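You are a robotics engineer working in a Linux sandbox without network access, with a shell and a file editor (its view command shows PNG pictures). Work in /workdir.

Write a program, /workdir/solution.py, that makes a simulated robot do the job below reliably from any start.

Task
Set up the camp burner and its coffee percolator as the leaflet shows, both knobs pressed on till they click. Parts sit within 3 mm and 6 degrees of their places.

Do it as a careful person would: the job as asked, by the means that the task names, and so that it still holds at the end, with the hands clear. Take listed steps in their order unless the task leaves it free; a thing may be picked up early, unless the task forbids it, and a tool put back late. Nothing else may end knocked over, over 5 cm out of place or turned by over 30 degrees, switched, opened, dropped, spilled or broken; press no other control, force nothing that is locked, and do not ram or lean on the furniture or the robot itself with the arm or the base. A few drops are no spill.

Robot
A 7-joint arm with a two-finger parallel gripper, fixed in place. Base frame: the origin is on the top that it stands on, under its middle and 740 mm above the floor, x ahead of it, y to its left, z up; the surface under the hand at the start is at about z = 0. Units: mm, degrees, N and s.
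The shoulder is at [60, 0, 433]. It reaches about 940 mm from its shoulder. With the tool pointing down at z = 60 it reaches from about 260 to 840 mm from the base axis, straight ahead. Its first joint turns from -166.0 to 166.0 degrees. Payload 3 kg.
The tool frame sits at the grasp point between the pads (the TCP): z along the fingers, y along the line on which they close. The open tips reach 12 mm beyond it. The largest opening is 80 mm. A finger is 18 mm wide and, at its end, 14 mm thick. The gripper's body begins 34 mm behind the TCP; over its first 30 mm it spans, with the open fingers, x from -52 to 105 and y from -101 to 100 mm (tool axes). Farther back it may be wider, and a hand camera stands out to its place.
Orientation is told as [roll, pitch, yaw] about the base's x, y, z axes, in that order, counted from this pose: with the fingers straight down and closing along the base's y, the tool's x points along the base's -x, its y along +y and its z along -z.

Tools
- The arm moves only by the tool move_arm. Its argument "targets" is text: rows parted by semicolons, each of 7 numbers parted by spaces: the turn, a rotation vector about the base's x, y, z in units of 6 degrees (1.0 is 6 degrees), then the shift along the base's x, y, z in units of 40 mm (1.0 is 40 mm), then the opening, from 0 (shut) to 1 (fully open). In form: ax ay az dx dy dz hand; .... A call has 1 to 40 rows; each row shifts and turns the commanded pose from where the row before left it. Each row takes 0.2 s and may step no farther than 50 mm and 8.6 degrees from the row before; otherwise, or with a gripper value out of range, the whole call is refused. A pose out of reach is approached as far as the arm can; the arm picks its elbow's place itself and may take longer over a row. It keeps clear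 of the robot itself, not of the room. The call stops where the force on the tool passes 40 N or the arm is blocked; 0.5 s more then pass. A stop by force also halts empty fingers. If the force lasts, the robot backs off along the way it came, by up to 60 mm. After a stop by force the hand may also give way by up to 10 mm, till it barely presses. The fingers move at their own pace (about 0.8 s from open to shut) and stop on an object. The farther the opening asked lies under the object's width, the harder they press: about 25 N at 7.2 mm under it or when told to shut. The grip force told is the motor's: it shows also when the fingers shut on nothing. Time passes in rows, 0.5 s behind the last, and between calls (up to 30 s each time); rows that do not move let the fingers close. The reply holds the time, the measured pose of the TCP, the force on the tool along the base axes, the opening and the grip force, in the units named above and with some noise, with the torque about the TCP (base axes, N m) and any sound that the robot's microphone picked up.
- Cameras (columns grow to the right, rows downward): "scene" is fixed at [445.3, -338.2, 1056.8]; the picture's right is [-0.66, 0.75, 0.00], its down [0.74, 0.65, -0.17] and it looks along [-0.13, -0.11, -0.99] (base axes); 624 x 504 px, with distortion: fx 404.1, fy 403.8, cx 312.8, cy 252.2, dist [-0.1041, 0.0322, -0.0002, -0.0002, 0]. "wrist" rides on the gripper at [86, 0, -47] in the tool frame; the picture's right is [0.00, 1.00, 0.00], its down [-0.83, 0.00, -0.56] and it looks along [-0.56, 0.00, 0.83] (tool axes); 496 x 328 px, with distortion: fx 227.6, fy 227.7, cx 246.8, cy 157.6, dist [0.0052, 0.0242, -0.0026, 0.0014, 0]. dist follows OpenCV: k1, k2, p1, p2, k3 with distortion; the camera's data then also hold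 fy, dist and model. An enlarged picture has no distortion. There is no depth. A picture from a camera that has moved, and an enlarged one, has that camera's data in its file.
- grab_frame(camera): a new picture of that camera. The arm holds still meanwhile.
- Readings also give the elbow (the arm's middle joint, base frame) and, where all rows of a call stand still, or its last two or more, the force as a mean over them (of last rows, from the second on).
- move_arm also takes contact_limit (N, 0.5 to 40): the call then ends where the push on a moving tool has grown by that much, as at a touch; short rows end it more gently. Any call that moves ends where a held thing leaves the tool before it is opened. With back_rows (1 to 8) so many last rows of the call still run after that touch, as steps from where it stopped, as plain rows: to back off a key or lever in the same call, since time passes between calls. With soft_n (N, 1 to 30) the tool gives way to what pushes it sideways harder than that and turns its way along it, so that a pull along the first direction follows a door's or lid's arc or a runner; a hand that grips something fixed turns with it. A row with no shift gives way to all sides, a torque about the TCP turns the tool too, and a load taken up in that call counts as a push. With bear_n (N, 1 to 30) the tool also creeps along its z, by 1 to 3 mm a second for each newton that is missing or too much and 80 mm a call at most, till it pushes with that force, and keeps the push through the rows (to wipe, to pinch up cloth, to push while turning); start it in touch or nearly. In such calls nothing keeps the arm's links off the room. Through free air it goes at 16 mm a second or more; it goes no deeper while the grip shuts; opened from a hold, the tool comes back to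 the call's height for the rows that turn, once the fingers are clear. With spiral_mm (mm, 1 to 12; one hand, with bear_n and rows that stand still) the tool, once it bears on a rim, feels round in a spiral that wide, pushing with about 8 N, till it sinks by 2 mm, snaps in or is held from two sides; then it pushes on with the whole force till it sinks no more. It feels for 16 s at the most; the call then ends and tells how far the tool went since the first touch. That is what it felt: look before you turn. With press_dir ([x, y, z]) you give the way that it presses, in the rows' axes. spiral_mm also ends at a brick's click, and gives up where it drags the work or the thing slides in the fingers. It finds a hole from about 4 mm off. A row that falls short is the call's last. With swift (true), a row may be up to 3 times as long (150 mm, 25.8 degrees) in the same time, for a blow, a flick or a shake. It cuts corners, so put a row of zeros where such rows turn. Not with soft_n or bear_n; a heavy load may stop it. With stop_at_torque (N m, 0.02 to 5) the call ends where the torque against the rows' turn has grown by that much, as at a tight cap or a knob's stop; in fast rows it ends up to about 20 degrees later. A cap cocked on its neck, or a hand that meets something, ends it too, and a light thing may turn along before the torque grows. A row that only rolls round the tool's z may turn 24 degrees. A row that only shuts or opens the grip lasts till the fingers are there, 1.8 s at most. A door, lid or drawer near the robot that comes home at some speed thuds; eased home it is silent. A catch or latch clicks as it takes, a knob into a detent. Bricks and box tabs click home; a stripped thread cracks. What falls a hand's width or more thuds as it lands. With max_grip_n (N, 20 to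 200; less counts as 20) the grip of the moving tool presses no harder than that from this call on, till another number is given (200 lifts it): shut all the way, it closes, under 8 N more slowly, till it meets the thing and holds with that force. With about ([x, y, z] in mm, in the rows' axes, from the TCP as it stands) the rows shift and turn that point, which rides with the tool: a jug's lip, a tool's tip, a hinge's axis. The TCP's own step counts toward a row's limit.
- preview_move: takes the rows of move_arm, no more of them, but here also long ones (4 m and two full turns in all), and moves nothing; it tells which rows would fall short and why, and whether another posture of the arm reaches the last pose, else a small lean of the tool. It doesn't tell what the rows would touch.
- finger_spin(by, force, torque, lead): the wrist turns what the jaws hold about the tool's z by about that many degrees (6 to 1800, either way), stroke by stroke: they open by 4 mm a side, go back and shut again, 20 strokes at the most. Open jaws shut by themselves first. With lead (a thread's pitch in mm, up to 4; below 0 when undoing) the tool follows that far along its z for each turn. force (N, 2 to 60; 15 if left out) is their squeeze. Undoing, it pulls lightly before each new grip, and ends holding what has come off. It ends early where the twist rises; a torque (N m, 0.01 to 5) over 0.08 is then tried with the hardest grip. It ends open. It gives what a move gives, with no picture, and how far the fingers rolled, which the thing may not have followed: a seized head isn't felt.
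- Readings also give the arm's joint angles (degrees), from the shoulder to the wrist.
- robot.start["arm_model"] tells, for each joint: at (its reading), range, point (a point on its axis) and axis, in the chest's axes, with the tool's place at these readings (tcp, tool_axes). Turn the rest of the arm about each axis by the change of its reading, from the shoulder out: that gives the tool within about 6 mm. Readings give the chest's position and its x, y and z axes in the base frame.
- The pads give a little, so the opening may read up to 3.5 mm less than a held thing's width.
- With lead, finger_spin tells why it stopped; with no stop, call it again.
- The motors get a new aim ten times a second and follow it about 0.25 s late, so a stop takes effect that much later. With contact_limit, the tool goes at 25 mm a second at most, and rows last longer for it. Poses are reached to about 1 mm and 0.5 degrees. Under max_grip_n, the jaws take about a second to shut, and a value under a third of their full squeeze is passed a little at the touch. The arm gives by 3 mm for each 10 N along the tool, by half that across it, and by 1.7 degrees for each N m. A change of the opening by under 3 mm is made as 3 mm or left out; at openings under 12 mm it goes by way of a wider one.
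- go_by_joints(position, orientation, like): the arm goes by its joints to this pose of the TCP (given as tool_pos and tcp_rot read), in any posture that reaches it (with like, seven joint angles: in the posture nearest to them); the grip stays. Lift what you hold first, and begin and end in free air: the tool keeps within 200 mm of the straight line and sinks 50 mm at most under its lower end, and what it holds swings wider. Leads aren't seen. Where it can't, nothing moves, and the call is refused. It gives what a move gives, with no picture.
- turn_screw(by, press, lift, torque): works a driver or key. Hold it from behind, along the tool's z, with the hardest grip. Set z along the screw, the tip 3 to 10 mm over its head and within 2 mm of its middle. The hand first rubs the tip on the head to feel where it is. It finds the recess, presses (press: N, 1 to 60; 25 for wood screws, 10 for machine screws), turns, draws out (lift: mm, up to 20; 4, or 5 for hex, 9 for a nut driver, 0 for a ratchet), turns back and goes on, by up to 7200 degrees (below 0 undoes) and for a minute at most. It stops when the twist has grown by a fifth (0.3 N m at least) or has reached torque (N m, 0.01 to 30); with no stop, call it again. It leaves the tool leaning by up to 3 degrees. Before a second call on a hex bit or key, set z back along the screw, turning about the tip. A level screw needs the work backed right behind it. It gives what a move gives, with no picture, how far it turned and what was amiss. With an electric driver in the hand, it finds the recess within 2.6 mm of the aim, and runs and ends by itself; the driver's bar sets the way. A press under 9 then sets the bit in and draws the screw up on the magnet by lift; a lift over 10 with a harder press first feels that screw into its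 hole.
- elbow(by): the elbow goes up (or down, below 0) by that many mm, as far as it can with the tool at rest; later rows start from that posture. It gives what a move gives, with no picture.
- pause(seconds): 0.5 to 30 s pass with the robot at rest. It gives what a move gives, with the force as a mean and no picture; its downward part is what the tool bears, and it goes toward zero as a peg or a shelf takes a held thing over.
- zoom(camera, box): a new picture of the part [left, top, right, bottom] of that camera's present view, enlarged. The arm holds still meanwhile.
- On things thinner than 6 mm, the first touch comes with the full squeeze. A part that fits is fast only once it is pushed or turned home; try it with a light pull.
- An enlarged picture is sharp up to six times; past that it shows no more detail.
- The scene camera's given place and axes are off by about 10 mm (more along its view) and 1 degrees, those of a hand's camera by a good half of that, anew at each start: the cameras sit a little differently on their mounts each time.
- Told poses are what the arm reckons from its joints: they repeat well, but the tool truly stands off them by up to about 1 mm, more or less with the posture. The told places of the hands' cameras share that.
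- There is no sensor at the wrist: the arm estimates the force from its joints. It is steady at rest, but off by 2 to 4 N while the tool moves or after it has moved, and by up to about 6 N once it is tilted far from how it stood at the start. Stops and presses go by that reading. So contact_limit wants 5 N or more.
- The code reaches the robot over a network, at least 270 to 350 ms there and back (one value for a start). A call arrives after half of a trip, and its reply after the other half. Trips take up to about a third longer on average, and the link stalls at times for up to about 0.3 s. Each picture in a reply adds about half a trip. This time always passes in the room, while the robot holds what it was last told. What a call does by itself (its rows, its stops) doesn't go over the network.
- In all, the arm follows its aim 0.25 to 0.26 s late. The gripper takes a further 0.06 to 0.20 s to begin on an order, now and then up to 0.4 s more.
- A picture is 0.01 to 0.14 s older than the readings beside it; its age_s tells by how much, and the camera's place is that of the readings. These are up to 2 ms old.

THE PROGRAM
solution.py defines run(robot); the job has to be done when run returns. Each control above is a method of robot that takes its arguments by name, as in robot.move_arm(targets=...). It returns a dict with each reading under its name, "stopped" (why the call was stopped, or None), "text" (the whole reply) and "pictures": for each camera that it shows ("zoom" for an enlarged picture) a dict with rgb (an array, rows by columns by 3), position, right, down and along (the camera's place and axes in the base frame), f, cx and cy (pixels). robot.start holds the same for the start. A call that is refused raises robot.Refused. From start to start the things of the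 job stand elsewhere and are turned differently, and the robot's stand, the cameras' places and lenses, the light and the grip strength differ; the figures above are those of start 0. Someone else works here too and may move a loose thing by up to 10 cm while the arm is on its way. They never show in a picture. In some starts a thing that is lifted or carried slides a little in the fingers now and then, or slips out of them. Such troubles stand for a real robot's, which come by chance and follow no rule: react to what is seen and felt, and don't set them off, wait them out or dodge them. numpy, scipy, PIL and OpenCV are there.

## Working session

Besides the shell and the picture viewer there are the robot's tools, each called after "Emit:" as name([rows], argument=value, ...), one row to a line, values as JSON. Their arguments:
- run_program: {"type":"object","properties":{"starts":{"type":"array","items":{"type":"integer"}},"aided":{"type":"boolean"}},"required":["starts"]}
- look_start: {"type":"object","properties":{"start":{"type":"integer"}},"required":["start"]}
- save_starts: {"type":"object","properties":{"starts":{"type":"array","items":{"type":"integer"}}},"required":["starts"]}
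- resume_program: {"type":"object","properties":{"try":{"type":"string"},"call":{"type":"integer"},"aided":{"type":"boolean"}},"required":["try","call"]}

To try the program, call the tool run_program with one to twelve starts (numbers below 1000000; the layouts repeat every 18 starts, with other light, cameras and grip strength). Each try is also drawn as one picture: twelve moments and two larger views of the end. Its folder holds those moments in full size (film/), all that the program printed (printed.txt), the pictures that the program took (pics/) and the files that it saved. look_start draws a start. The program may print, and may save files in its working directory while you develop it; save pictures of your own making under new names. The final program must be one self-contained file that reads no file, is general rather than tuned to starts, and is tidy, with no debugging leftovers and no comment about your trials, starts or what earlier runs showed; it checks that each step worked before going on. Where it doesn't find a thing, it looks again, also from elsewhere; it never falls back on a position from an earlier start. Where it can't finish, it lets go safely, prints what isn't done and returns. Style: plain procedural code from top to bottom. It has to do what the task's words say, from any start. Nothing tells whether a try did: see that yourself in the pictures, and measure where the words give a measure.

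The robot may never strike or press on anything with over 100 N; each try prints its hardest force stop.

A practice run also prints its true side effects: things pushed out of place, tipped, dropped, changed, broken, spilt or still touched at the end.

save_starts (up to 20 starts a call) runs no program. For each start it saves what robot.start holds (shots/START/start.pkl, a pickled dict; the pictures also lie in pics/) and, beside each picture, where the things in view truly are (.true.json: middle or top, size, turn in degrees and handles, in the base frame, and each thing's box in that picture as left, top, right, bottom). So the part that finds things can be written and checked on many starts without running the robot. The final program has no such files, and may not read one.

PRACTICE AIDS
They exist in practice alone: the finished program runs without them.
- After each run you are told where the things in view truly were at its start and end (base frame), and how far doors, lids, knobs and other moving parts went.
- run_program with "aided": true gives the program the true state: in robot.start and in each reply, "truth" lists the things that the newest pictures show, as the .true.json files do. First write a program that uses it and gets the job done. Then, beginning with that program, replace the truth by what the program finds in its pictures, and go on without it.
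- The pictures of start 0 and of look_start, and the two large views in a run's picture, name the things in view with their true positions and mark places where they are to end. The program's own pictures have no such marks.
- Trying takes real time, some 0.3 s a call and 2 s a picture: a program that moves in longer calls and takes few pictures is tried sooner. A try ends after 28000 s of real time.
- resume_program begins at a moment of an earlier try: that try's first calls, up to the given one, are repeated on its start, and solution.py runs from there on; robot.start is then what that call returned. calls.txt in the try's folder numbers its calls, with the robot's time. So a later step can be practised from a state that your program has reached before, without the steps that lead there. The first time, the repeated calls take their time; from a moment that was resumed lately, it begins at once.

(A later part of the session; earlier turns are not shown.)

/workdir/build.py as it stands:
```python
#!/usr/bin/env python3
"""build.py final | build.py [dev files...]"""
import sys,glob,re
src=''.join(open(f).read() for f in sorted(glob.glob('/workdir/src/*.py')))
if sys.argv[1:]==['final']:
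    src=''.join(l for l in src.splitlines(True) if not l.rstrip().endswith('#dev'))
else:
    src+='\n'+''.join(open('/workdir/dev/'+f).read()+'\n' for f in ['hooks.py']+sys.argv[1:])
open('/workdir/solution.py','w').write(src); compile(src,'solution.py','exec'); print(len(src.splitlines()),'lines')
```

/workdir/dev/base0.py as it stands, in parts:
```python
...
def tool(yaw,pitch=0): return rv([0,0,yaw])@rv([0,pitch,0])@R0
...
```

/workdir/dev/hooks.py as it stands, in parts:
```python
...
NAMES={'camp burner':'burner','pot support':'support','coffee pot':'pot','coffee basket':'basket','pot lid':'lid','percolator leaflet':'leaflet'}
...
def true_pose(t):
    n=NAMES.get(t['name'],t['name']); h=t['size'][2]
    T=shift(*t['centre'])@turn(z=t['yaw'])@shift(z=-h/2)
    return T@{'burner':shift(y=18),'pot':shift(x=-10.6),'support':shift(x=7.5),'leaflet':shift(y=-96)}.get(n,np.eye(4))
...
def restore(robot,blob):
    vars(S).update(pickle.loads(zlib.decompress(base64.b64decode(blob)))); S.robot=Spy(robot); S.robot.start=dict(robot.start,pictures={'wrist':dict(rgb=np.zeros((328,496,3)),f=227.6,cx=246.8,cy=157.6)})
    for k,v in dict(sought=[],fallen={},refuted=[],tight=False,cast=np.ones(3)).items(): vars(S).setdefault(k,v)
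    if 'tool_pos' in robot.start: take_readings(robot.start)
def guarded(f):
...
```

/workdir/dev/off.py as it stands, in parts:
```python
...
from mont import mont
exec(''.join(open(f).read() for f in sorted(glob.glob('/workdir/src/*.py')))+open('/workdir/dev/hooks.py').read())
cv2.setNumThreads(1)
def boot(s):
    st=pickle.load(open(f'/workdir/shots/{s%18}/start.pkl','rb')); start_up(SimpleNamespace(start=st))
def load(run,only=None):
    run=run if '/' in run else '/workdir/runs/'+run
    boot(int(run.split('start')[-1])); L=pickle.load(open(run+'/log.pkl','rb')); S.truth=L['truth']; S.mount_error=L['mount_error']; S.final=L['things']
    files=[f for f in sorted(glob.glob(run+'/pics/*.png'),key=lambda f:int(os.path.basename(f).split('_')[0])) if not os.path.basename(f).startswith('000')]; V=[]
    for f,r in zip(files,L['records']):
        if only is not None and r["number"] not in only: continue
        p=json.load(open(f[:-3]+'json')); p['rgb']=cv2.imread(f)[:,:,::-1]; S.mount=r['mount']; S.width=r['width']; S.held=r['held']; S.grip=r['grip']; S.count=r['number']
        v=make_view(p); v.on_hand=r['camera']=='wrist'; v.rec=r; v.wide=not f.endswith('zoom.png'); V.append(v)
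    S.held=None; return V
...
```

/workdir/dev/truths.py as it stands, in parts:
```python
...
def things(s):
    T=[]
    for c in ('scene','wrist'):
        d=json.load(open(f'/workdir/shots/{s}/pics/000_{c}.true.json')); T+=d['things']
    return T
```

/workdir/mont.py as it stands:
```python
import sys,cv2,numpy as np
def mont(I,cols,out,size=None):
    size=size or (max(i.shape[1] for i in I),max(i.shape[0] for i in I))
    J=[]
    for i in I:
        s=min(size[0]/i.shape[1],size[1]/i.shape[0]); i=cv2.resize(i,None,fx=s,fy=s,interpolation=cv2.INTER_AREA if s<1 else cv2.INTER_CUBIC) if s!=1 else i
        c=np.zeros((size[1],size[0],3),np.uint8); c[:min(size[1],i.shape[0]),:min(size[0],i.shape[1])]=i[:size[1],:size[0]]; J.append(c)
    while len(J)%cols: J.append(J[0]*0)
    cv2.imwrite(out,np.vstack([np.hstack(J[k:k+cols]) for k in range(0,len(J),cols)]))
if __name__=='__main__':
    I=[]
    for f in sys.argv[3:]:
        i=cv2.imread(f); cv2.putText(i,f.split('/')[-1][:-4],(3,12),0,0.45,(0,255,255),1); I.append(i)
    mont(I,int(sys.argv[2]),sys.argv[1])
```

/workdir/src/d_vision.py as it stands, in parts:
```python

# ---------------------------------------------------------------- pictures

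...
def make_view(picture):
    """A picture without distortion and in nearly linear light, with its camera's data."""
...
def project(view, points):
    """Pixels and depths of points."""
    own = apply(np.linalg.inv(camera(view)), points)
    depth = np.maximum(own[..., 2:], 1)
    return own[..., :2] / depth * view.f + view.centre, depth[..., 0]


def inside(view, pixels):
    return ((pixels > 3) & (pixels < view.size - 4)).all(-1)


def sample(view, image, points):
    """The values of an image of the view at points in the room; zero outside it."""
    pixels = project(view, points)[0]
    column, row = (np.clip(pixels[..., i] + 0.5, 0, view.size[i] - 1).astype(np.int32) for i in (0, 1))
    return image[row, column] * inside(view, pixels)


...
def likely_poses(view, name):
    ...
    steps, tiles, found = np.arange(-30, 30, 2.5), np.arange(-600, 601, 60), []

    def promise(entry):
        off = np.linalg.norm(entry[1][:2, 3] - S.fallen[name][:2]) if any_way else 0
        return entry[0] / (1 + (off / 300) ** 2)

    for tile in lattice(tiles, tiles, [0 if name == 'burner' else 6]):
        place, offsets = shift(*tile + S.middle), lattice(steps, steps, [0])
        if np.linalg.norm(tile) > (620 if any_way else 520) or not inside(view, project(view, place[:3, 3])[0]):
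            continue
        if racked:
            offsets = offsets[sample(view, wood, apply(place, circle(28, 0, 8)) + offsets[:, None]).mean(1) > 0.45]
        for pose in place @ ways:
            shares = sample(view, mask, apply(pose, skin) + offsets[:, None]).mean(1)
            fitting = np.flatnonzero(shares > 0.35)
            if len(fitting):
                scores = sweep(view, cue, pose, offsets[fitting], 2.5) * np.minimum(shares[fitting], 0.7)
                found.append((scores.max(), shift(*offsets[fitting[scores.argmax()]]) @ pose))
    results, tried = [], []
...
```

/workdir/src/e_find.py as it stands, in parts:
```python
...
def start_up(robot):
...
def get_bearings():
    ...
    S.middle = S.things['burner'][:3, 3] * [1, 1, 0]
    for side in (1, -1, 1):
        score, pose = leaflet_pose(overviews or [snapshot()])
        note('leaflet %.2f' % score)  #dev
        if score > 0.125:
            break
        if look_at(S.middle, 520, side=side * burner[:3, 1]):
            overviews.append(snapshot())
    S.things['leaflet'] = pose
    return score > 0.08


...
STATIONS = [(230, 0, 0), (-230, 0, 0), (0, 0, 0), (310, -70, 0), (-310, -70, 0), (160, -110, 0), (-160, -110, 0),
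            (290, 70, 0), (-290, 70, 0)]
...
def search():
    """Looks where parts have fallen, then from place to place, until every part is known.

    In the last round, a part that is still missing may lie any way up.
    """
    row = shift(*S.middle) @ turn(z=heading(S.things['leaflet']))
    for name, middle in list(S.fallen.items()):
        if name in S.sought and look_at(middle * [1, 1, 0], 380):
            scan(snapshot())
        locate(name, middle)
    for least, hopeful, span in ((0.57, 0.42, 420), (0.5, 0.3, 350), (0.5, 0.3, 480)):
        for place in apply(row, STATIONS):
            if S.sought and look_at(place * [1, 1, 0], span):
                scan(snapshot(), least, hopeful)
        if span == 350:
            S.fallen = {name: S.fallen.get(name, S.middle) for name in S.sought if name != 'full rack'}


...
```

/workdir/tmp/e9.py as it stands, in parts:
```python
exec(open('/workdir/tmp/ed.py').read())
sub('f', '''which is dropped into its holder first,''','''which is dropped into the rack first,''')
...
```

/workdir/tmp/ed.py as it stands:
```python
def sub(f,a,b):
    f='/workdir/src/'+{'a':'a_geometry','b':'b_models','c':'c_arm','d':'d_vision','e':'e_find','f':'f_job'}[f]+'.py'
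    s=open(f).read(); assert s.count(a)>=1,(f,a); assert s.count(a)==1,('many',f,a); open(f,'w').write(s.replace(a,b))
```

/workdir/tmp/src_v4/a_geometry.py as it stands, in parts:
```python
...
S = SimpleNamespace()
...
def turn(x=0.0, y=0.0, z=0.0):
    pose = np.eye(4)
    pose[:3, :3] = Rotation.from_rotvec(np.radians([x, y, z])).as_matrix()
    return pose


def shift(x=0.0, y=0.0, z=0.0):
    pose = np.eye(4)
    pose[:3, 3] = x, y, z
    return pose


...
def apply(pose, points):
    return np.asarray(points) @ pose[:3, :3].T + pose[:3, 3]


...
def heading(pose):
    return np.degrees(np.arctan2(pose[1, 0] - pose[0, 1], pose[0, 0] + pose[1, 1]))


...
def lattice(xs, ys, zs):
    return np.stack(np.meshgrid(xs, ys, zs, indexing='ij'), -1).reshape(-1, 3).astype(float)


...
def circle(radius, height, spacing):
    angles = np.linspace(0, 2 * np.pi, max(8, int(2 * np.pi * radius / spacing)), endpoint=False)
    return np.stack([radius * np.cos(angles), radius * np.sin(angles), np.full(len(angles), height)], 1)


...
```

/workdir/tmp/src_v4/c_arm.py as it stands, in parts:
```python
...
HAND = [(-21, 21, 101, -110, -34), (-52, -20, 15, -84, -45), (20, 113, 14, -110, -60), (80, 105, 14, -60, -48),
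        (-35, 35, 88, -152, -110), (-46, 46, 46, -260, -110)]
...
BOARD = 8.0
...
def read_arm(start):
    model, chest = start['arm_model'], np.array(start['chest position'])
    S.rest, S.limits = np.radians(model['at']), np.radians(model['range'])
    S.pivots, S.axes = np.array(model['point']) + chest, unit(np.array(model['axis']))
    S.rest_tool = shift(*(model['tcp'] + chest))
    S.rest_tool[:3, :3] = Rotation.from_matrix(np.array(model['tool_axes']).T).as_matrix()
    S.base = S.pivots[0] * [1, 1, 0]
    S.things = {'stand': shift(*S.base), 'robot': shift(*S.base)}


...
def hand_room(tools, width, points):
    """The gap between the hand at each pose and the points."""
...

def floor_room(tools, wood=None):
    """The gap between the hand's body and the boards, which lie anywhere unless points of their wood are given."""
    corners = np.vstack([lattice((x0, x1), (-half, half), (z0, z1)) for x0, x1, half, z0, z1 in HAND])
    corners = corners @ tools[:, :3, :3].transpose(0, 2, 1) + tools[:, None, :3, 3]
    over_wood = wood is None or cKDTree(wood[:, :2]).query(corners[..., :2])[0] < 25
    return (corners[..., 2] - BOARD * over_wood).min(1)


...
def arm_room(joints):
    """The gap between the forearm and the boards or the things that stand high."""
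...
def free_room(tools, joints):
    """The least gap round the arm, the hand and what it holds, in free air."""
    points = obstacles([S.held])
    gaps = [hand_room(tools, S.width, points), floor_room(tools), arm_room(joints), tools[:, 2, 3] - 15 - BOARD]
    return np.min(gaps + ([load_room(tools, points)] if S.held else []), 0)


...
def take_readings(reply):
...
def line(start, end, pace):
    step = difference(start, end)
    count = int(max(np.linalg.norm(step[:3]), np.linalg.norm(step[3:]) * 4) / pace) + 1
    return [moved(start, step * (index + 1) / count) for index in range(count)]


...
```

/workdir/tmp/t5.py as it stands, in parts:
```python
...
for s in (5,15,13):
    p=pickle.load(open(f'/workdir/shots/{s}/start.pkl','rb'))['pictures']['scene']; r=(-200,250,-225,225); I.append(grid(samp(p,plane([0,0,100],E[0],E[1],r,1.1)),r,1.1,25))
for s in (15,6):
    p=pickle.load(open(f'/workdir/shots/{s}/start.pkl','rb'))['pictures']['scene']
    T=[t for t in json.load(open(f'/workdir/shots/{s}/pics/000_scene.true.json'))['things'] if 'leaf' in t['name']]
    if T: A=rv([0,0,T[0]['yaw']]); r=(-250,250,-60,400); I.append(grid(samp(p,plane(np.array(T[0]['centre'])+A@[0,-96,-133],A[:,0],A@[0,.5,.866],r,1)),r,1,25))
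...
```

View /workdir/tmp/m.png

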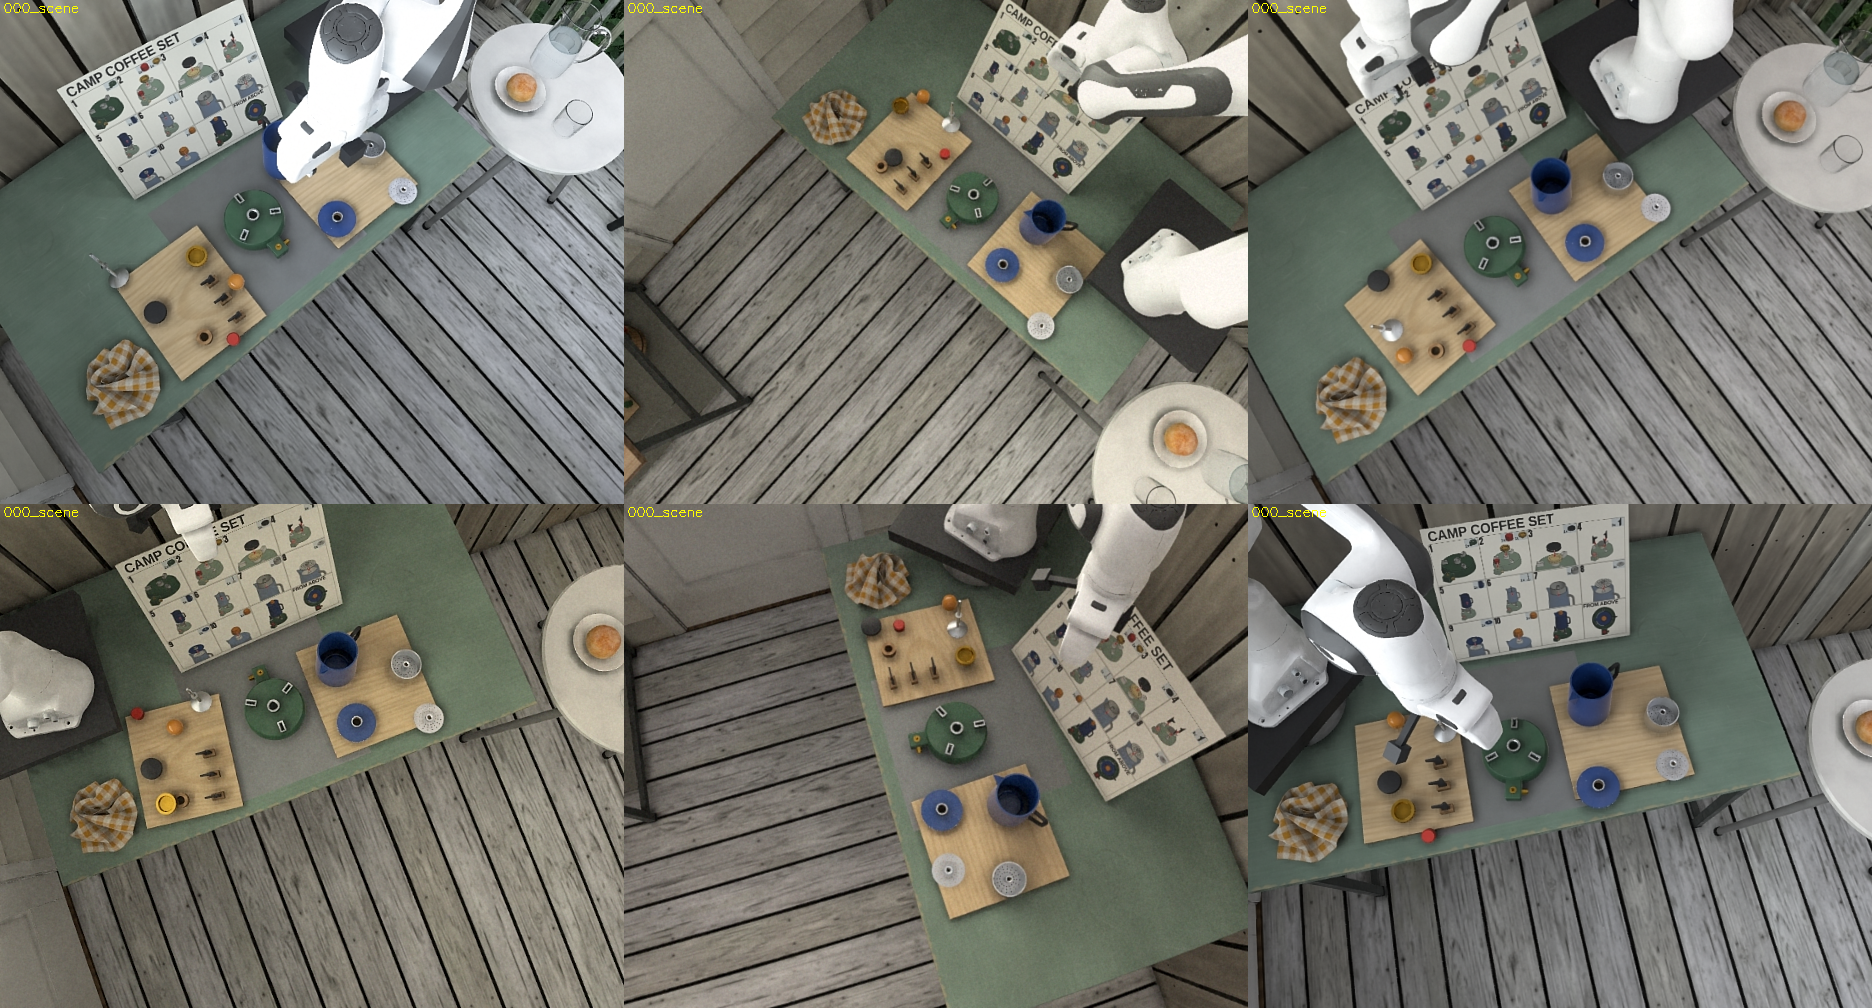

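```bash
cd /workdir && cat > tmp/w4.py <<'E'
import sys; sys.path.insert(0,'/workdir/dev')
from off import *
rows=[]
for s in range(18):
    st=pickle.load(open(f'/workdir/shots/{s}/start.pkl','rb')); start_up(SimpleNamespace(start=st))
    v=make_view(st['pictures']['scene'])
    tr=json.load(open(f'/workdir/shots/{s}/pics/000_scene.true.json')); tr=tr if isinstance(tr,list) else tr['things']
    T={NAMES.get(t['name'],t['name']):true_pose(t) for t in tr if t.get('size')}
    L=[r for r in sorted(glob.glob('/workdir/runs/0[23]*_start*')) if int(r.split('start')[-1])%18==s and os.path.exists(r+'/log.pkl')]
    th=pickle.load(open(L[-1]+'/log.pkl','rb'))['things']; b=th['burner']; lf=th['leaflet']
    F=shift(*b[:2,3])@turn(z=heading(lf))
    xs=np.arange(-900,900,4.); ys=np.arange(600,-400,-4.)
    P=apply(F,np.stack([*np.meshgrid(xs,ys),np.zeros((len(ys),len(xs)))],-1).reshape(-1,3))
    im=np.stack([sample(v,v.rgb[...,c],P) for c in (2,1,0)],1).reshape(len(ys),len(xs),3).astype(np.uint8).copy()
    for y in (300,400,500): cv2.line(im,(0,(600-y)//4),(450,(600-y)//4),(0,0,255),1)
    for x in (-600,600): cv2.line(im,((x+900)//4,0),((x+900)//4,250),(0,0,255),1)
    o=apply(np.linalg.inv(F),[60,0,0]); cv2.circle(im,(int((o[0]+900)/4),int((600-o[1])/4)),4,(255,0,255),-1)
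    cv2.putText(im,str(s),(3,16),0,0.55,(0,255,255),2); rows.append(im)
    print(s,'leaflet in row frame',apply(np.linalg.inv(F),lf[:3,3]).round(),'burner yaw vs leaflet %.0f'%((heading(b)-heading(lf)+180)%360-180),'base',o.round(),'start tool',apply(np.linalg.inv(F),S.tool[:3,3]).round())
mont(rows,4,'/workdir/tmp/m.png')
E
python3 tmp/w4.py
```

```text
0 leaflet in row frame [-33. 194.  -0.] burner yaw vs leaflet -4 base [481. 115.   0.] start tool [ 51. 265. 272.]
1 leaflet in row frame [-79. 253.  -0.] burner yaw vs leaflet 7 base [-454.  109.    0.] start tool [ -94. -117.  295.]
2 leaflet in row frame [-64. 178.  -0.] burner yaw vs leaflet 5 base [-401.  179.    0.] start tool [ 75. 141. 268.]
3 leaflet in row frame [-131.  149.    0.] burner yaw vs leaflet 15 base [471. 153.   0.] start tool [ 43. 102. 269.]
4 leaflet in row frame [ -3. 213.  -0.] burner yaw vs leaflet 9 base [395. 205.   0.] start tool [ 72. -88. 265.]
5 leaflet in row frame [-64. 211.   0.] burner yaw vs leaflet -15 base [498.  60.   0.] start tool [ 250. -292.  325.]
6 leaflet in row frame [-46. 186.  -0.] burner yaw vs leaflet -5 base [-375.  220.    0.] start tool [-265. -233.  353.]
7 leaflet in row frame [ 46. 202.  -0.] burner yaw vs leaflet -20 base [454.  10.   0.] start tool [ 105. -234.  298.]
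8 leaflet in row frame [-102.  179.    0.] burner yaw vs leaflet 1 base [484.  72.   0.] start tool [ 67. -57. 295.]
9 leaflet in row frame [-29. 204.  -0.] burner yaw vs leaflet 1 base [471. 147.   0.] start tool [ 41. -74. 305.]
10 leaflet in row frame [ 80. 189.  -0.] burner yaw vs leaflet -12 base [509.  -5.   0.] start tool [ 64. -30. 328.]
11 leaflet in row frame [117. 175.   0.] burner yaw vs leaflet 3 base [481.  71.   0.] start tool [ 54. 256. 322.]
12 leaflet in row frame [ 81. 222.  -0.] burner yaw vs leaflet -16 base [-365.  336.    0.] start tool [ 22. 220. 332.]
13 leaflet in row frame [ 38. 177.   0.] burner yaw vs leaflet 178 base [-411.  214.    0.] start tool [  5. 313. 294.]
14 leaflet in row frame [ 60. 240.  -0.] burner yaw vs leaflet 3 base [-389.  215.    0.] start tool [ 10. -24. 273.]
15 leaflet in row frame [-97. 202.  -0.] burner yaw vs leaflet 0 base [422. 187.   0.] start tool [-48. 198. 334.]
16 leaflet in row frame [ -7. 203.   0.] burner yaw vs leaflet 7 base [475. 123.   0.] start tool [134. -81. 335.]
17 leaflet in row frame [106. 247.  -0.] burner yaw vs leaflet -11 base [-436.  251.    0.] start tool [-85. -37. 295.]
```

View /workdir/tmp/m.png

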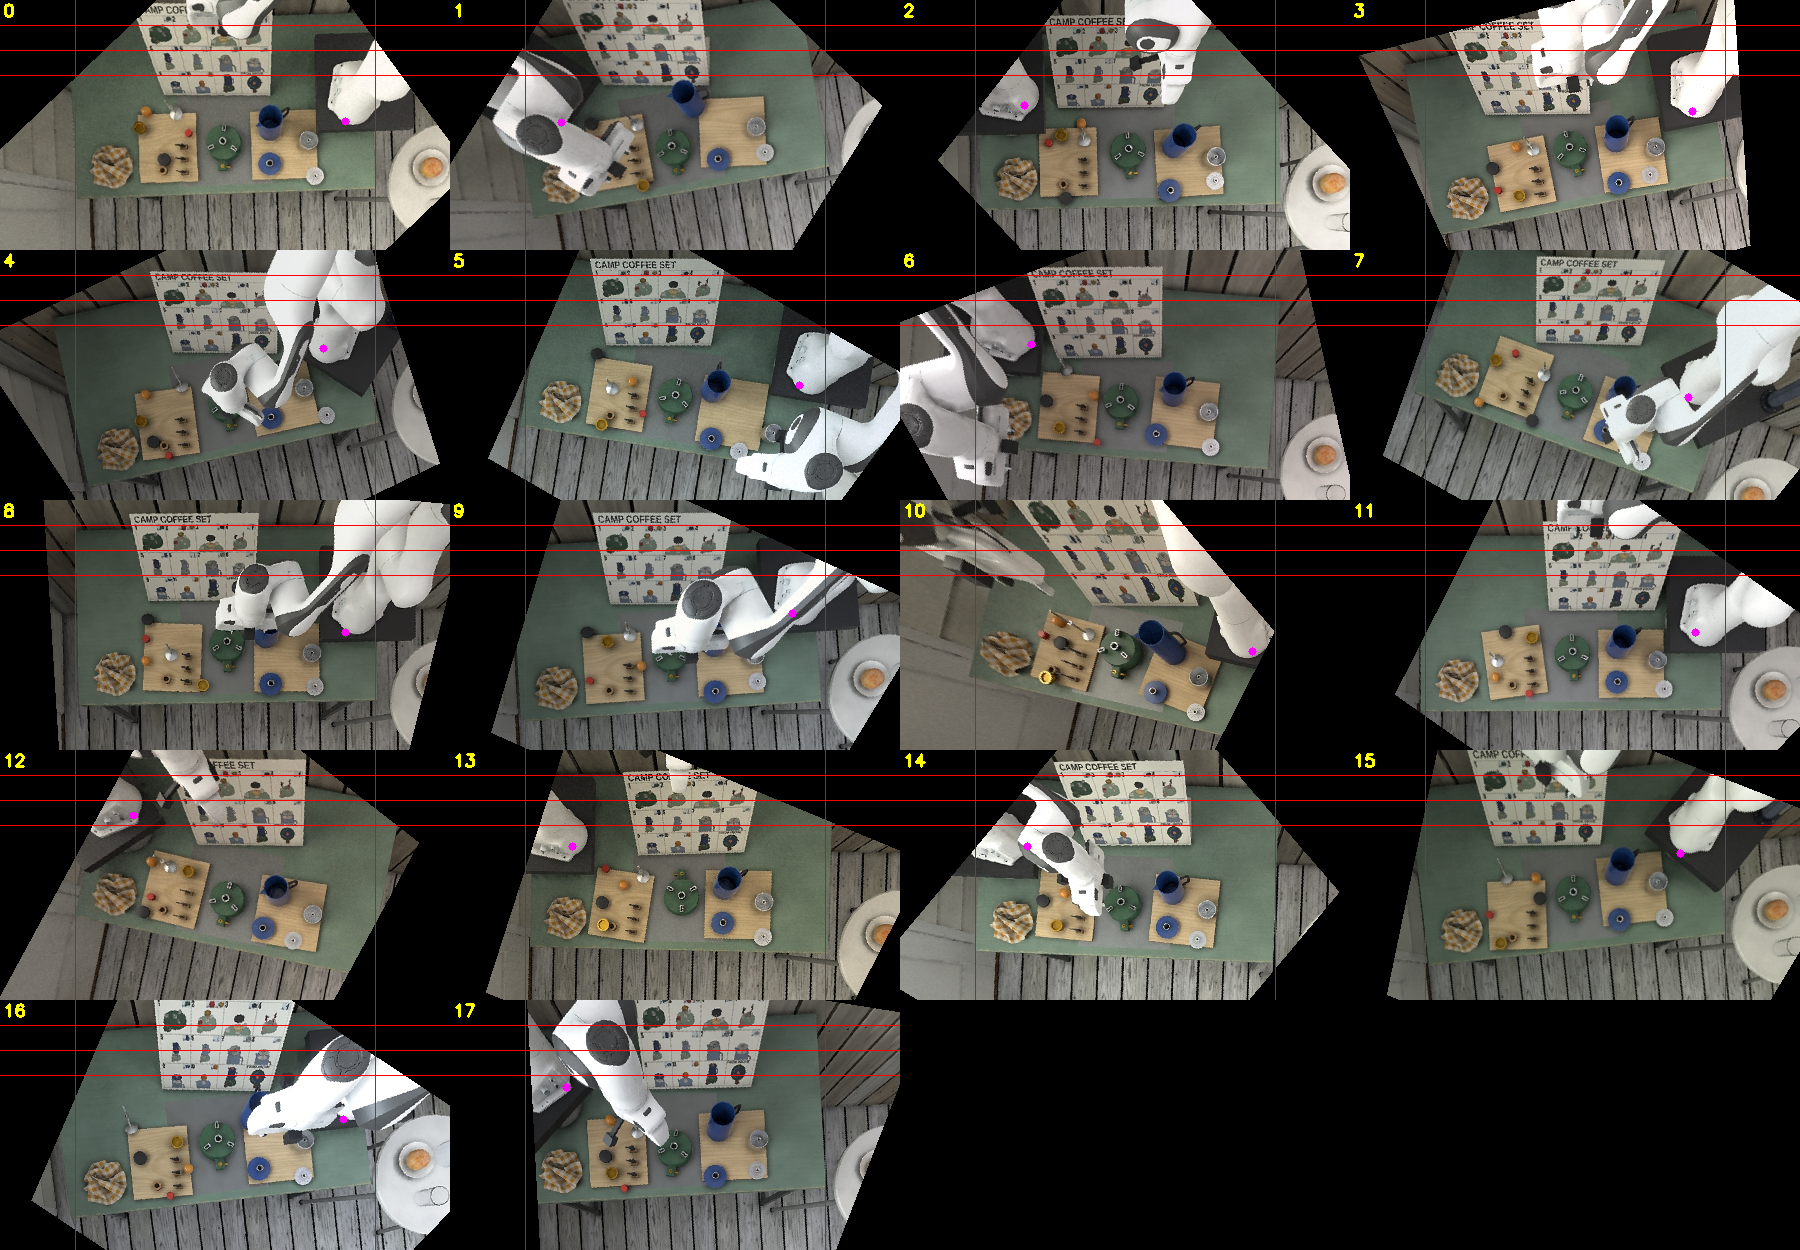

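```bash
cd /workdir && python3 - <<'E'
exec(open('/workdir/tmp/ed.py').read())
sub('c','''def floor_room(tools, wood=None):
    """The gap between the hand's body and the boards, which lie anywhere unless points of their wood are given."""
    corners = np.vstack([lattice((x0, x1), (-half, half), (z0, z1)) for x0, x1, half, z0, z1 in HAND])
    corners = corners @ tools[:, :3, :3].transpose(0, 2, 1) + tools[:, None, :3, 3]
    over_wood''','''def hand_corners(tools):
    corners = np.vstack([lattice((x0, x1), (-half, half), (z0, z1)) for x0, x1, half, z0, z1 in HAND])
    return corners @ tools[:, :3, :3].transpose(0, 2, 1) + tools[:, None, :3, 3]


def wall_room(points):
    """The gap between points and the walls that may stand behind and beside the table, once its lie is known."""
    if S.table is None:
        return np.full(points.shape[:-1], np.inf)
    own = apply(np.linalg.inv(S.table), points)
    return np.minimum(650 - np.abs(own[..., 0]), 410 - own[..., 1])


def floor_room(tools, wood=None):
    """The gap between the hand's body and the boards, which lie anywhere unless points of their wood are given."""
    corners = hand_corners(tools)
    over_wood''')
sub('c','''    gaps = [hand_room(tools, S.width, points), floor_room(tools), arm_room(joints), tools[:, 2, 3] - 15 - BOARD]
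''','''    gaps = [hand_room(tools, S.width, points), floor_room(tools), arm_room(joints), tools[:, 2, 3] - 15 - BOARD,
            wall_room(hand_corners(tools)).min(1)]
''')
sub('c',"""    S.things = {'stand': shift(*S.base), 'robot': shift(*S.base)}
""","""    S.things, S.table = {'stand': shift(*S.base), 'robot': shift(*S.base)}, None
""")
sub('d','''        if np.linalg.norm(tile) > (620 if any_way else 520) or not inside(view, project(view, place[:3, 3])[0]):
            continue
''','''        within = np.linalg.norm(tile) < (620 if any_way else 520) and wall_room(place[:3, 3]) > 60
        if not within or not inside(view, project(view, place[:3, 3])[0]):
            continue
''')
sub('e','''    S.things['leaflet'] = pose
''','''    askew = (heading(S.things['burner']) - heading(pose) + 90) % 180 - 90
    S.things['leaflet'], S.table = pose, shift(*S.middle) @ turn(z=heading(pose) + np.clip(askew / 2, -10, 10))
''')
sub('e','''    row = shift(*S.middle) @ turn(z=heading(S.things['leaflet']))
''','')
sub('e','apply(row, STATIONS)','apply(S.table, STATIONS)')
E
python3 - <<'E'
s=open('/workdir/dev/hooks.py').read()
s=s.replace("    if 'tool_pos' in robot.start: take_readings(robot.start)","    if 'table' not in vars(S): S.table=shift(*S.middle)@turn(z=heading(S.things['leaflet']))\n    if 'tool_pos' in robot.start: take_readings(robot.start)")
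open('/workdir/dev/hooks.py','w').write(s)
E
cat > tmp/w5.py <<'E'
import sys; sys.path.insert(0,'/workdir/dev')
from off import *
for r in sorted(glob.glob('/workdir/runs/03[679]_start*')):
    L=pickle.load(open(r+'/log.pkl','rb')); boot(int(r.split('start')[-1])); th=L['things']; pose=th['leaflet']
    askew=(heading(th['burner'])-heading(pose)+90)%180-90
    S.table=shift(*th['burner'][:2,3])@turn(z=heading(pose)+np.clip(askew/2,-10,10))
    T=np.array([pickle.loads(b)['tool'] for k,b in L['states'].items() if k>3])
    own=apply(np.linalg.inv(S.table),hand_corners(T))
    print(os.path.basename(r),'x %.0f..%.0f y %.0f..%.0f'%(own[...,0].min(),own[...,0].max(),own[...,1].min(),own[...,1].max()),'room %.0f'%wall_room(hand_corners(T)).min())
E
python3 tmp/w5.py
```

```text
036_start62 x -448..442 y -394..337 room 73
036_start63 x -416..441 y -375..319 room 91
036_start64 x -393..403 y -416..313 room 97
036_start65 x -404..453 y -380..320 room 90
036_start66 x -437..446 y -326..236 room 174
036_start67 x -422..420 y -333..266 room 144
037_start68 x -417..443 y -331..274 room 136
037_start69 x -429..463 y -403..268 room 142
037_start70 x -414..427 y -428..238 room 172
037_start71 x -378..425 y -392..281 room 129
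037_start72 x -399..462 y -348..235 room 175
037_start73 x -394..441 y -350..307 room 103
037_start74 x -438..443 y -394..234 room 176
037_start75 x -399..412 y -391..260 room 150
037_start76 x -425..528 y -417..264 room 122
037_start77 x -418..517 y -397..297 room 113
037_start78 x -377..452 y -393..241 room 169
037_start79 x -461..417 y -420..234 room 176
039_start11 x -339..321 y -275..325 room 85
039_start13 x -330..388 y -386..220 room 190
039_start16 x -431..377 y -344..502 room -92
039_start9 x -439..355 y -378..378 room 32
```

```bash
cd /workdir && cat dev/job7.py | head -30; for n in 13 9; do echo == $n; grep -E "TOPPLE|RESULT|hold |put down|located|PUSH|sunk|in hand|FAILED|LOSE|LOST|blocker|shut|check|left the" runs/039_start$n/log.txt | cut -c1-170 | head -75; done
```

```text
@guarded
def run(robot):
    start_up(Spy(robot)); random.seed(int(robot.start['tool_pos'][0]*10))
    get_bearings(); search()
    S.tabletop = Delaunay([pose[:2, 3] for name, pose in S.things.items() if name not in ('stand', 'robot')] + list(apply(S.things['leaflet'], [(-200, 0, 0), (200, 0, 0)])[:, :2]))
    for name in HOLDERS:
        if not topple(name,random.choice([30,10,-15]),random.choice([80,90])): note('NOT TOPPLED',name)
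        ok=install(name); note('RESULT',name,ok)
        if not ok: break
    finish()
== 13
  91.7   99 c40 p23 hold support 1 cost 2.4 (0, 0, 0) of 12 
 105.1  107 c48 p24 shut 4.0
 112.8  121 c51 p24 TOPPLE support 1 -15 [ 467. -329.   80.]
 117.2  125 c53 p24 LOSE support 1 [ 465. -328.   35.]
 198.5  292 c68 p31 located support 1 0.00 [ 439. -431.    7.] err [   9.8 -105.2  -17.9] tilt 65/68 yaw 7 WRONG
 241.3  336 c77 p34 located support 1 0.75 [ 465. -328.   35.] err [ 0.4 -0.4  0.3] tilt 68/68 yaw -0
 273.3  363 c85 p38 hold support 1 cost 22.9 (30, 180, 0) of 5 lean 68
 291.8  373 c94 p39 shut 4.0
 294.3  377 c95 p39 put down support 1 [ 399. -344.    7.] 20.294172181321986 lean 68 low 0
 314.2  398 c102 p39 LOSE support 1 [ 424. -331.   35.]
 391.0  537 c117 p46 located support 1 0.18 [ 415. -451.   21.] err [  -6.  -135.8   27.9] tilt 14/68 yaw -118 WRONG
 433.4  595 c126 p49 located support 1 0.78 [ 424. -331.   35.] err [-0.1 -1.   0.4] tilt 68/68 yaw -0
 465.1  615 c134 p53 hold support 1 cost 6.4 (40, 0, 0) of 1 lean 4
 482.4  624 c143 p54 shut 4.0
 493.4  639 c147 p55 in hand support 1 q 0.55 0.69 [-0.   0.  -0.   0.1 -0.   0.2] [-0.4 -0.1  5.5  0.2 -3.2  0.7] err [ 0.3 -0.3 -0.4] tilt 5/5 yaw -0
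 500.4  649 c151 p55 sunk [-0.2 -0.1 -1.3 -0.2  0.2 -0. ] [-2.5  1.   2.6] 4.0 False
 516.3  665 c158 p57 hold support 1 cost 2.4 (0, 0, 0) of 12 
 530.0  674 c166 p58 shut 4.0
 538.0  691 c170 p59 in hand support 1 q 0.72 0.77 [-0.1  0.  -0.3  0.1  0.1  0.1] [-2.2 -0.1  0.2  0.1 -1.1  0. ] err [ 0.1 -0.2  0.4] tilt 0/0 yaw -0
 546.1  705 c175 p60 sunk [0.3 0.5 0.4 0.1 0.3 0.3] [-0.4  1.3 -0.8] 4.0 False
 550.2  709 c178 p61 check support 1 q 0.80 0 [ 0.4  0.1  0.1 -0.  -0.1 -0.4] err [ 0.5 -0.2  0.3] tilt 0/0 yaw -1
 550.2  709 c178 p61 RESULT support 1 True
 555.8  714 c182 p63 hold support 2 cost 2.4 (0, 0, 0) of 13 
 570.1  723 c190 p64 shut 4.0
 577.3  737 c193 p64 TOPPLE support 2 30 [ 250. -214.   88.]
 581.7  740 c195 p64 LOSE support 2 [ 240. -202.   35.]
 661.1  907 c210 p71 located support 2 0.00 [ 253. -217.   33.] err [  0.7  -0.6 -16. ] tilt 89/90 yaw 104 WRONG
 705.9  959 c219 p74 located support 2 0.69 [ 283. -238.   33.] err [ 0.6 -0.8 -0.7] tilt 90/90 yaw -77
 743.1  996 c227 p78 hold support 2 cost 20.6 (15, 0, 0) of 12 lean 90
 764.1 1011 c236 p79 shut 3.5
 766.6 1016 c237 p79 put down support 2 [ 358. -309.    8.] 18.869973364285478 lean 90 low 0
 785.8 1040 c244 p79 LOSE support 2 [ 378. -327.   35.]
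 865.4 1202 c259 p86 located support 2 0.75 [ 382. -331.   33.] err [ 0.1 -0.5 -0. ] tilt 90/90 yaw -180
 908.0 1257 c269 p92 hold support 2 cost 20.7 (0, 0, 1) of 20 lean 90
 933.2 1275 c278 p93 shut 3.8
 935.6 1280 c279 p93 put down support 2 [ 447. -318.    8.] 18.875084220661993 lean 90 low 0
 952.5 1304 c286 p93 LOSE support 2 [ 463. -339.   35.]
1030.4 1441 c301 p100 located support 2 0.00 [ 441. -428.    6.] err [ -3.9 -79.2 -27.5] tilt 62/90 yaw -123 WRONG
1073.1 1492 c310 p103 located support 2 0.66 [ 462. -338.    7.] err [ 0.9 -0.4 -0.1] tilt 90/90 yaw 180
1115.2 1537 c321 p109 hold support 2 cost 20.6 (15, 0, 0) of 20 lean 90
1140.7 1551 c330 p110 shut 3.5
1143.1 1555 c331 p110 put down support 2 [ 444. -314.    8.] 18.87244440996047 lean 90 low 0
1157.4 1569 c337 p110 LOSE support 2 [ 462. -334.   35.]
1235.6 1698 c352 p117 located support 2 0.78 [ 461. -336.    7.] err [ 0.3 -0.  -0.1] tilt 90/90 yaw 179
1275.2 1738 c362 p123 hold support 2 cost 20.6 (15, 0, 0) of 16 lean 90
1296.9 1752 c370 p124 shut 3.5
1299.4 1756 c371 p124 put down support 2 [ 418. -304.    8.] 18.900226352221495 lean 90 low 0
1313.6 1772 c377 p124 LOSE support 2 [ 428. -329.   35.]
1390.5 1898 c392 p131 located support 2 0.12 [ 417. -427.    6.] err [ -24.3 -114.7    2.1] tilt 67/90 yaw -130 WRONG
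1432.3 1949 c401 p134 located support 2 0.80 [ 431. -333.   33.] err [ 0.3 -0.5  0.1] tilt 90/90 yaw 180
1473.0 1991 c412 p140 hold support 2 cost 20.6 (15, 0, 0) of 17 lean 90
1496.5 2006 c421 p141 shut 3.5
1499.0 2010 c422 p141 put down support 2 [ 353. -315.    8.] 18.869481371058274 lean 90 low 0
1514.8 2027 c429 p141 LOSE support 2 [ 373. -334.   35.]
1591.9 2158 c444 p148 located support 2 0.00 [ 378. -429.    7.] err [ 10.8 -96.1 -25.6] tilt 62/90 yaw 141 WRONG
1634.7 2206 c453 p151 located support 2 0.21 [ 329. -458.   22.] err [  50.9 -139.3   -0. ] tilt 26/0 yaw -82 WRONG
1677.6 2254 c462 p154 located support 2 0.78 [ 373. -334.   35.] err [ 0.3 -0.6 -0.1] tilt 90/90 yaw 179
1719.8 2297 c473 p160 hold support 2 cost 20.6 (15, 0, 0) of 20 lean 90
1744.8 2311 c482 p161 shut 3.5
1747.3 2315 c483 p161 put down support 2 [ 415. -307.    8.] 18.88432507908938 lean 90 low 0
1763.2 2333 c490 p161 LOSE support 2 [ 429. -330.   35.]
1842.5 2478 c505 p168 located support 2 0.00 [ 416. -431.    6.] err [  0.8 -90.2 -21.3] tilt 90/90 yaw -39 WRONG
1886.3 2533 c514 p171 located support 2 0.78 [ 429. -330.   35.] err [ 0.5 -0.1  0.3] tilt 90/90 yaw 179
1929.2 2580 c525 p177 hold support 2 cost 20.6 (15, 0, 1) of 14 lean 90
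1952.1 2597 c534 p178 shut 4.0
1954.5 2601 c535 p178 put down support 2 [ 401. -314.    8.] 18.881001569524965 lean 90 low 0
1968.5 2619 c541 p178 LOSE support 2 [ 415. -337.   35.]
2046.0 2756 c556 p185 located support 2 0.73 [ 414. -337.   21.] err [ 0.7 -0.9 -0.2] tilt 90/90 yaw -180
2085.7 2801 c566 p191 hold support 2 cost 20.6 (15, 0, 1) of 14 lean 90
2108.0 2817 c575 p192 shut 4.0
2110.4 2821 c576 p192 put down support 2 [ 402. -306.    8.] 18.88301260704269 lean 90 low 0
2124.2 2838 c582 p192 LOSE support 2 [ 416. -329.   35.]
2203.9 2979 c597 p199 located support 2 0.84 [ 419. -333.   33.] err [ 0.6 -0.1 -0.2] tilt 90/90 yaw 180
2230.2 2998 c601 p201 RESULT support 2 False
== 9
  90.3  102 c40 p23 hold support 1 cost 2.5 (0, 0, 1) of 11 
 105.1  111 c48 p24 shut 4.0
 113.6  126 c51 p24 TOPPLE support 1 -15 [  26. -685.   90.]
 117.9  129 c53 p24 LOSE support 1 [  25. -696.   35.]
 195.6  307 c68 p31 located support 1 0.28 [ -42. -648.   33.] err [-63.3  91.5  17.8] tilt 155/68 yaw -172 WRONG
 236.2  347 c77 p34 located support 1 0.33 [  25. -696.   35.] err [ 2.1  6.1 12.3] tilt 168/68 yaw -160 WRONG
 388.0  616 c98 p45 located support 1 0.00 [  89. -768.   33.] err [ 64.4 -49.6   7.8] tilt 37/68 yaw 39 WRONG
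 592.9  987 c124 p59 located support 1 0.00 [  20. -738.    7.] err [-0.2 -1.8 -7.4] tilt 71/68 yaw -0
 633.0 1035 c133 p62 located support 1 0.00 [ -29. -634.   18.] err [-63.   89.8  -7.6] tilt 3/68 yaw 1 WRONG
1013.0 1750 c176 p87 located support 1 0.72 [  23. -735.   20.] err [0.6 0.2 0.3] tilt 68/68 yaw 0
1055.5 1797 c189 p95 PUSH support 1 [-0.5  0.9  0. ] 6
1080.8 1815 c196 p95 LOSE support 1 [  -3. -703.   10.]
1153.7 1952 c211 p102 located support 1 0.00 [ -31. -668.   33.] err [-44.9  60.7  -6.8] tilt 62/68 yaw -122 WRONG
1197.1 2002 c221 p105 located support 1 0.27 [  -3. -703.   10.] err [ 1.3 -0.3 13.8] tilt 110/68 yaw 178 WRONG
1294.8 2155 c236 p112 located support 1 0.00 [ -25. -482.   17.] err [-47.6 236.   -2.4] tilt 62/68 yaw -40 WRONG
1395.8 2313 c251 p119 located support 1 0.14 [  63. -778.   33.] err [ 61.1 -48.1  20.7] tilt 109/68 yaw -16 WRONG
1544.2 2567 c270 p128 located support 1 0.00 [ 141. -578.    9.] err [-124.8   58.1  -46.4] tilt 104/0 yaw -83 WRONG
1592.5 2626 c279 p131 located support 1 0.00 [ 118. -593.    3.] err [ 89.8 109.2 -27.1] tilt 160/68 yaw 153 WRONG
1700.5 2794 c294 p138 located support 1 0.20 [ 165. -822.   33.] err [ -95.9 -167.4  -11.4] tilt 92/0 yaw 111 WRONG
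1797.2 2947 c309 p145 located support 1 0.00 [ -17. -580.   13.] err [-47.8 142.7 -22.6] tilt 106/68 yaw -93 WRONG
1897.0 3112 c324 p152 located support 1 0.00 [ -21. -607.    7.] err [-46.4  97.1 -16.4] tilt 79/68 yaw 47 WRONG
1988.7 3254 c338 p158 located support 1 0.12 [ -32. -450.   33.] err [-42.1 266.9  12.5] tilt 70/68 yaw -19 WRONG
2138.4 3507 c357 p167 located support 1 0.00 [ -17. -522.    8.] err [-52.2 187.  -27.9] tilt 127/68 yaw -2 WRONG
2240.6 3683 c372 p174 located support 1 0.07 [ -37. -648.   33.] err [-60.7  70.9  14.7] tilt 158/68 yaw -112 WRONG
2286.7 3737 c381 p177 located support 1 0.08 [ -31. -704.   33.] err [-58.2  26.7  23.9] tilt 82/68 yaw -44 WRONG
2453.0 3979 c402 p188 located support 1 0.17 [ 178. -563.   19.] err [-85.3  58.6 -28. ] tilt 88/0 yaw 17 WRONG
2571.1 4138 c418 p195 located support 1 0.61 [  20. -701.   21.] err [ 2.9 -2.1  0.1] tilt 68/68 yaw 12
2614.2 4176 c425 p199 hold support 1 cost 24.1 (-12, 180, 0) of 8 lean 68
2635.7 4189 c430 p200 LOSE support 1 [  14. -715.   10.]
2703.5 4329 c444 p205 located support 1 0.41 [  14. -715.   10.] err [0.4 1.  2.7] tilt 59/68 yaw -2
2852.6 4581 c462 p213 located support 1 0.80 [  37. -707.   33.] err [ 1.3  0.7 -0.2] tilt 68/68 yaw -0
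2884.8 4605 c466 p215 hold support 1 cost 23.3 (0, 0, 1) of 6 lean 68
2904.8 4616 c474 p216 shut 4.0
2907.3 4620 c475 p216 put down support 1 [ 178. -772.   15.] 21.205828217756864 lean 68 low 8
2932.4 4656 c483 p216 LOSE support 1 [ 203. -759.   35.]
3017.2 4819 c498 p223 located support 1 0.00 [ 200. -763.    6.] err [ -3.   -3.6 -13.1] tilt 110/68 yaw 178 WRONG
3069.1 4877 c507 p226 located support 1 0.52 [ 203. -758.   33.] err [0.5 0.4 0.1] tilt 70/68 yaw -1
3106.0 4901 c514 p230 hold support 1 cost 4.3 (40, 0, 1) of 3 lean 4
3125.5 4916 c522 p231 shut 4.0
3136.1 4939 c526 p232 in hand support 1 q 0.84 0.86 [-0.1  0.2  0.  -0.2  0.1  0. ] [-1.6  0.   1.2 -0.2 -1.  -0.2] err [ 0.4 -0.3  0.3] tilt 4/4 yaw -0
3142.8 4951 c530 p232 sunk [-0.4  0.1  7.8  0.1 -0.3  0.2] [-1.1 -0.8  2.5] 4.0 False
3147.0 4960 c533 p233 in hand support 1 q 0.81 0.84 [-0.   0.   0.  -0.  -0.  -0.1] [-0.7 -0.   0.6 -0.1 -0.6 -0.2] err [ 0.4 -0.1  0.4] tilt 4/5 yaw -0
3153.7 4972 c537 p233 sunk [ 0.2 -2.2 -0.6 -0.3  0.3 -0.2] [-2.4 -5.7  3.4] 4.0 False
3166.6 4989 c544 p235 hold support 1 cost 2.3 (0, 0, 1) of 13 
3180.6 4999 c552 p236 shut 4.0
3189.0 5019 c556 p237 in hand support 1 q 0.66 0.72 [-0.   0.2  0.1 -0.   0.1 -0. ] [-3.  -0.   0.9  0.1 -1.3 -0.3] err [-0.5  0.1  0.6] tilt 0/0 yaw -0
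3196.8 5037 c561 p238 sunk [-0.7  0.2  1.4  0.4 -0.1  0.2] [-0.4 -1.1  3.7] 4.0 False
3200.8 5042 c564 p239 check support 1 q 0.60 0 [ 0.7  0.3 -0.1 -0.1 -0.1  0.3] err [0.5 0.3 0. ] tilt 0/0 yaw 0
3200.8 5042 c564 p239 RESULT support 1 True
3207.3 5048 c568 p241 hold support 2 cost 2.3 (0, 0, 0) of 14 
3221.0 5058 c576 p242 shut 4.0
3229.5 5077 c579 p242 TOPPLE support 2 10 [  31. -551.   80.]
3233.8 5081 c581 p242 LOSE support 2 [  27. -561.   35.]
3320.2 5224 c596 p249 located support 2 0.68 [  18. -584.   33.] err [ 1.1  0.2 -0. ] tilt 69/68 yaw 0
3364.1 5267 c609 p257 PUSH support 2 [1. 0. 0.] 1
3384.2 5279 c614 p257 LOSE support 2 [  54. -599.   10.]
3464.0 5404 c629 p264 located support 2 0.74 [  18. -600.   33.] err [ 1.2 -0.   0.3] tilt 68/68 yaw -0
3496.3 5432 c636 p268 PUSH support 2 [1. 0. 0.] 1
3515.9 5443 c641 p268 LOSE support 2 [  54. -599.   10.]
3599.5 5573 c656 p275 located support 2 0.69 [  17. -600.   33.] err [1.2 0.  0.4] tilt 68/68 yaw -0
3634.4 5601 c663 p279 PUSH support 2 [1. 0. 0.] 1
3660.0 5618 c670 p279 LOSE support 2 [  54. -599.   10.]
3743.1 5768 c685 p286 located support 2 0.36 [  48. -600.   33.] err [ 0.6 -0.6 14.5] tilt 170/68 yaw 10 WRONG
3790.6 5825 c694 p289 located support 2 0.74 [  54. -599.   10.] err [1.  0.5 0.2] tilt 68/68 yaw -0
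3828.6 5859 c701 p293 blocker pump stem
3837.7 5870 c705 p295 hold pump stem cost 2.2 (0, 0, 50) of 631 
3855.7 5883 c713 p296 shut 6.0
3858.1 5886 c714 p296 put down pump stem [ 155. -648.    8.] 0.8333333406718538 lean 0 low 8
3882.1 5917 c728 p300 hold support 2 cost 23.9 (0, 0, 1) of 9 lean 68
3901.0 5930 c736 p301 shut 4.0
3903.4 5934 c737 p301 put down support 2 [ 307. -409.    7.] 19.243654296285783 lean 68 low 0
3923.3 5967 c744 p301 LOSE support 2 [ 331. -423.   35.]
4002.7 6113 c759 p308 located support 2 0.81 [ 331. -423.   35.] err [ 0.6  0.7 -0.2] tilt 68/68 yaw -0
4034.6 6137 c766 p312 blocker pump stem
4045.2 6149 c770 p314 hold pump stem cost 2.2 (0, 0, 58) of 608 
```

```bash
cd /workdir && ./build.py && python3 -c "import ast;ast.parse(open('solution.py').read())" && wc -l solution.py && cat tmp/m1.py | head -40
```

```text
1979 lines
1979 solution.py
exec(open('/workdir/dev/off.py').read())
def state_of(run,call):
    L=pickle.load(open('/workdir/runs/'+run+'/log.pkl','rb')); vars(S).update(pickle.loads(L['states'][call]))
def why(name,places,wood):
    pose=S.things[name]; fine=apply(pose, surface(SHAPES[kind(name)], 2.5))
    for style in SIDE_STYLES if fallen(name) else STYLES:
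        t0,axis=(side_holds if fallen(name) else top_holds)(name,*style); tools,spans=raised_clear(name,t0,axis,fine,wood)
        c=work_costs(tools,35*way_off(name,tools),gap_for(name),skin_of(name,pose),obstacles([name]),wood if fallen(name) else None); i=np.argmin(c+100*(spans<=2))
        t=tools[i:i+1]; j,m=solve(t)
        b=best_placing(name,np.linalg.inv(np.linalg.inv(pose)@tools[i]),places)
        print(style,'raise %.1f span %.1f cost %.1f'%(distance(t0[i],t[0]),spans[i],c[i]),'miss %.0f floor %.0f arm %.0f'%(m[0],floor_room(t,wood)[0],arm_room(j)[0]),{k:round(float(hand_room(t,gap_for(name),skin_of(k,S.things[k]))[0]),1) for k in S.things if hand_room(t,gap_for(name),skin_of(k,S.things[k]))[0]<8},'place %.1f lean %.0f low %.0f'%(b[0],tilt(b[1]),skin_of(name,b[1])[:,2].min()))
```

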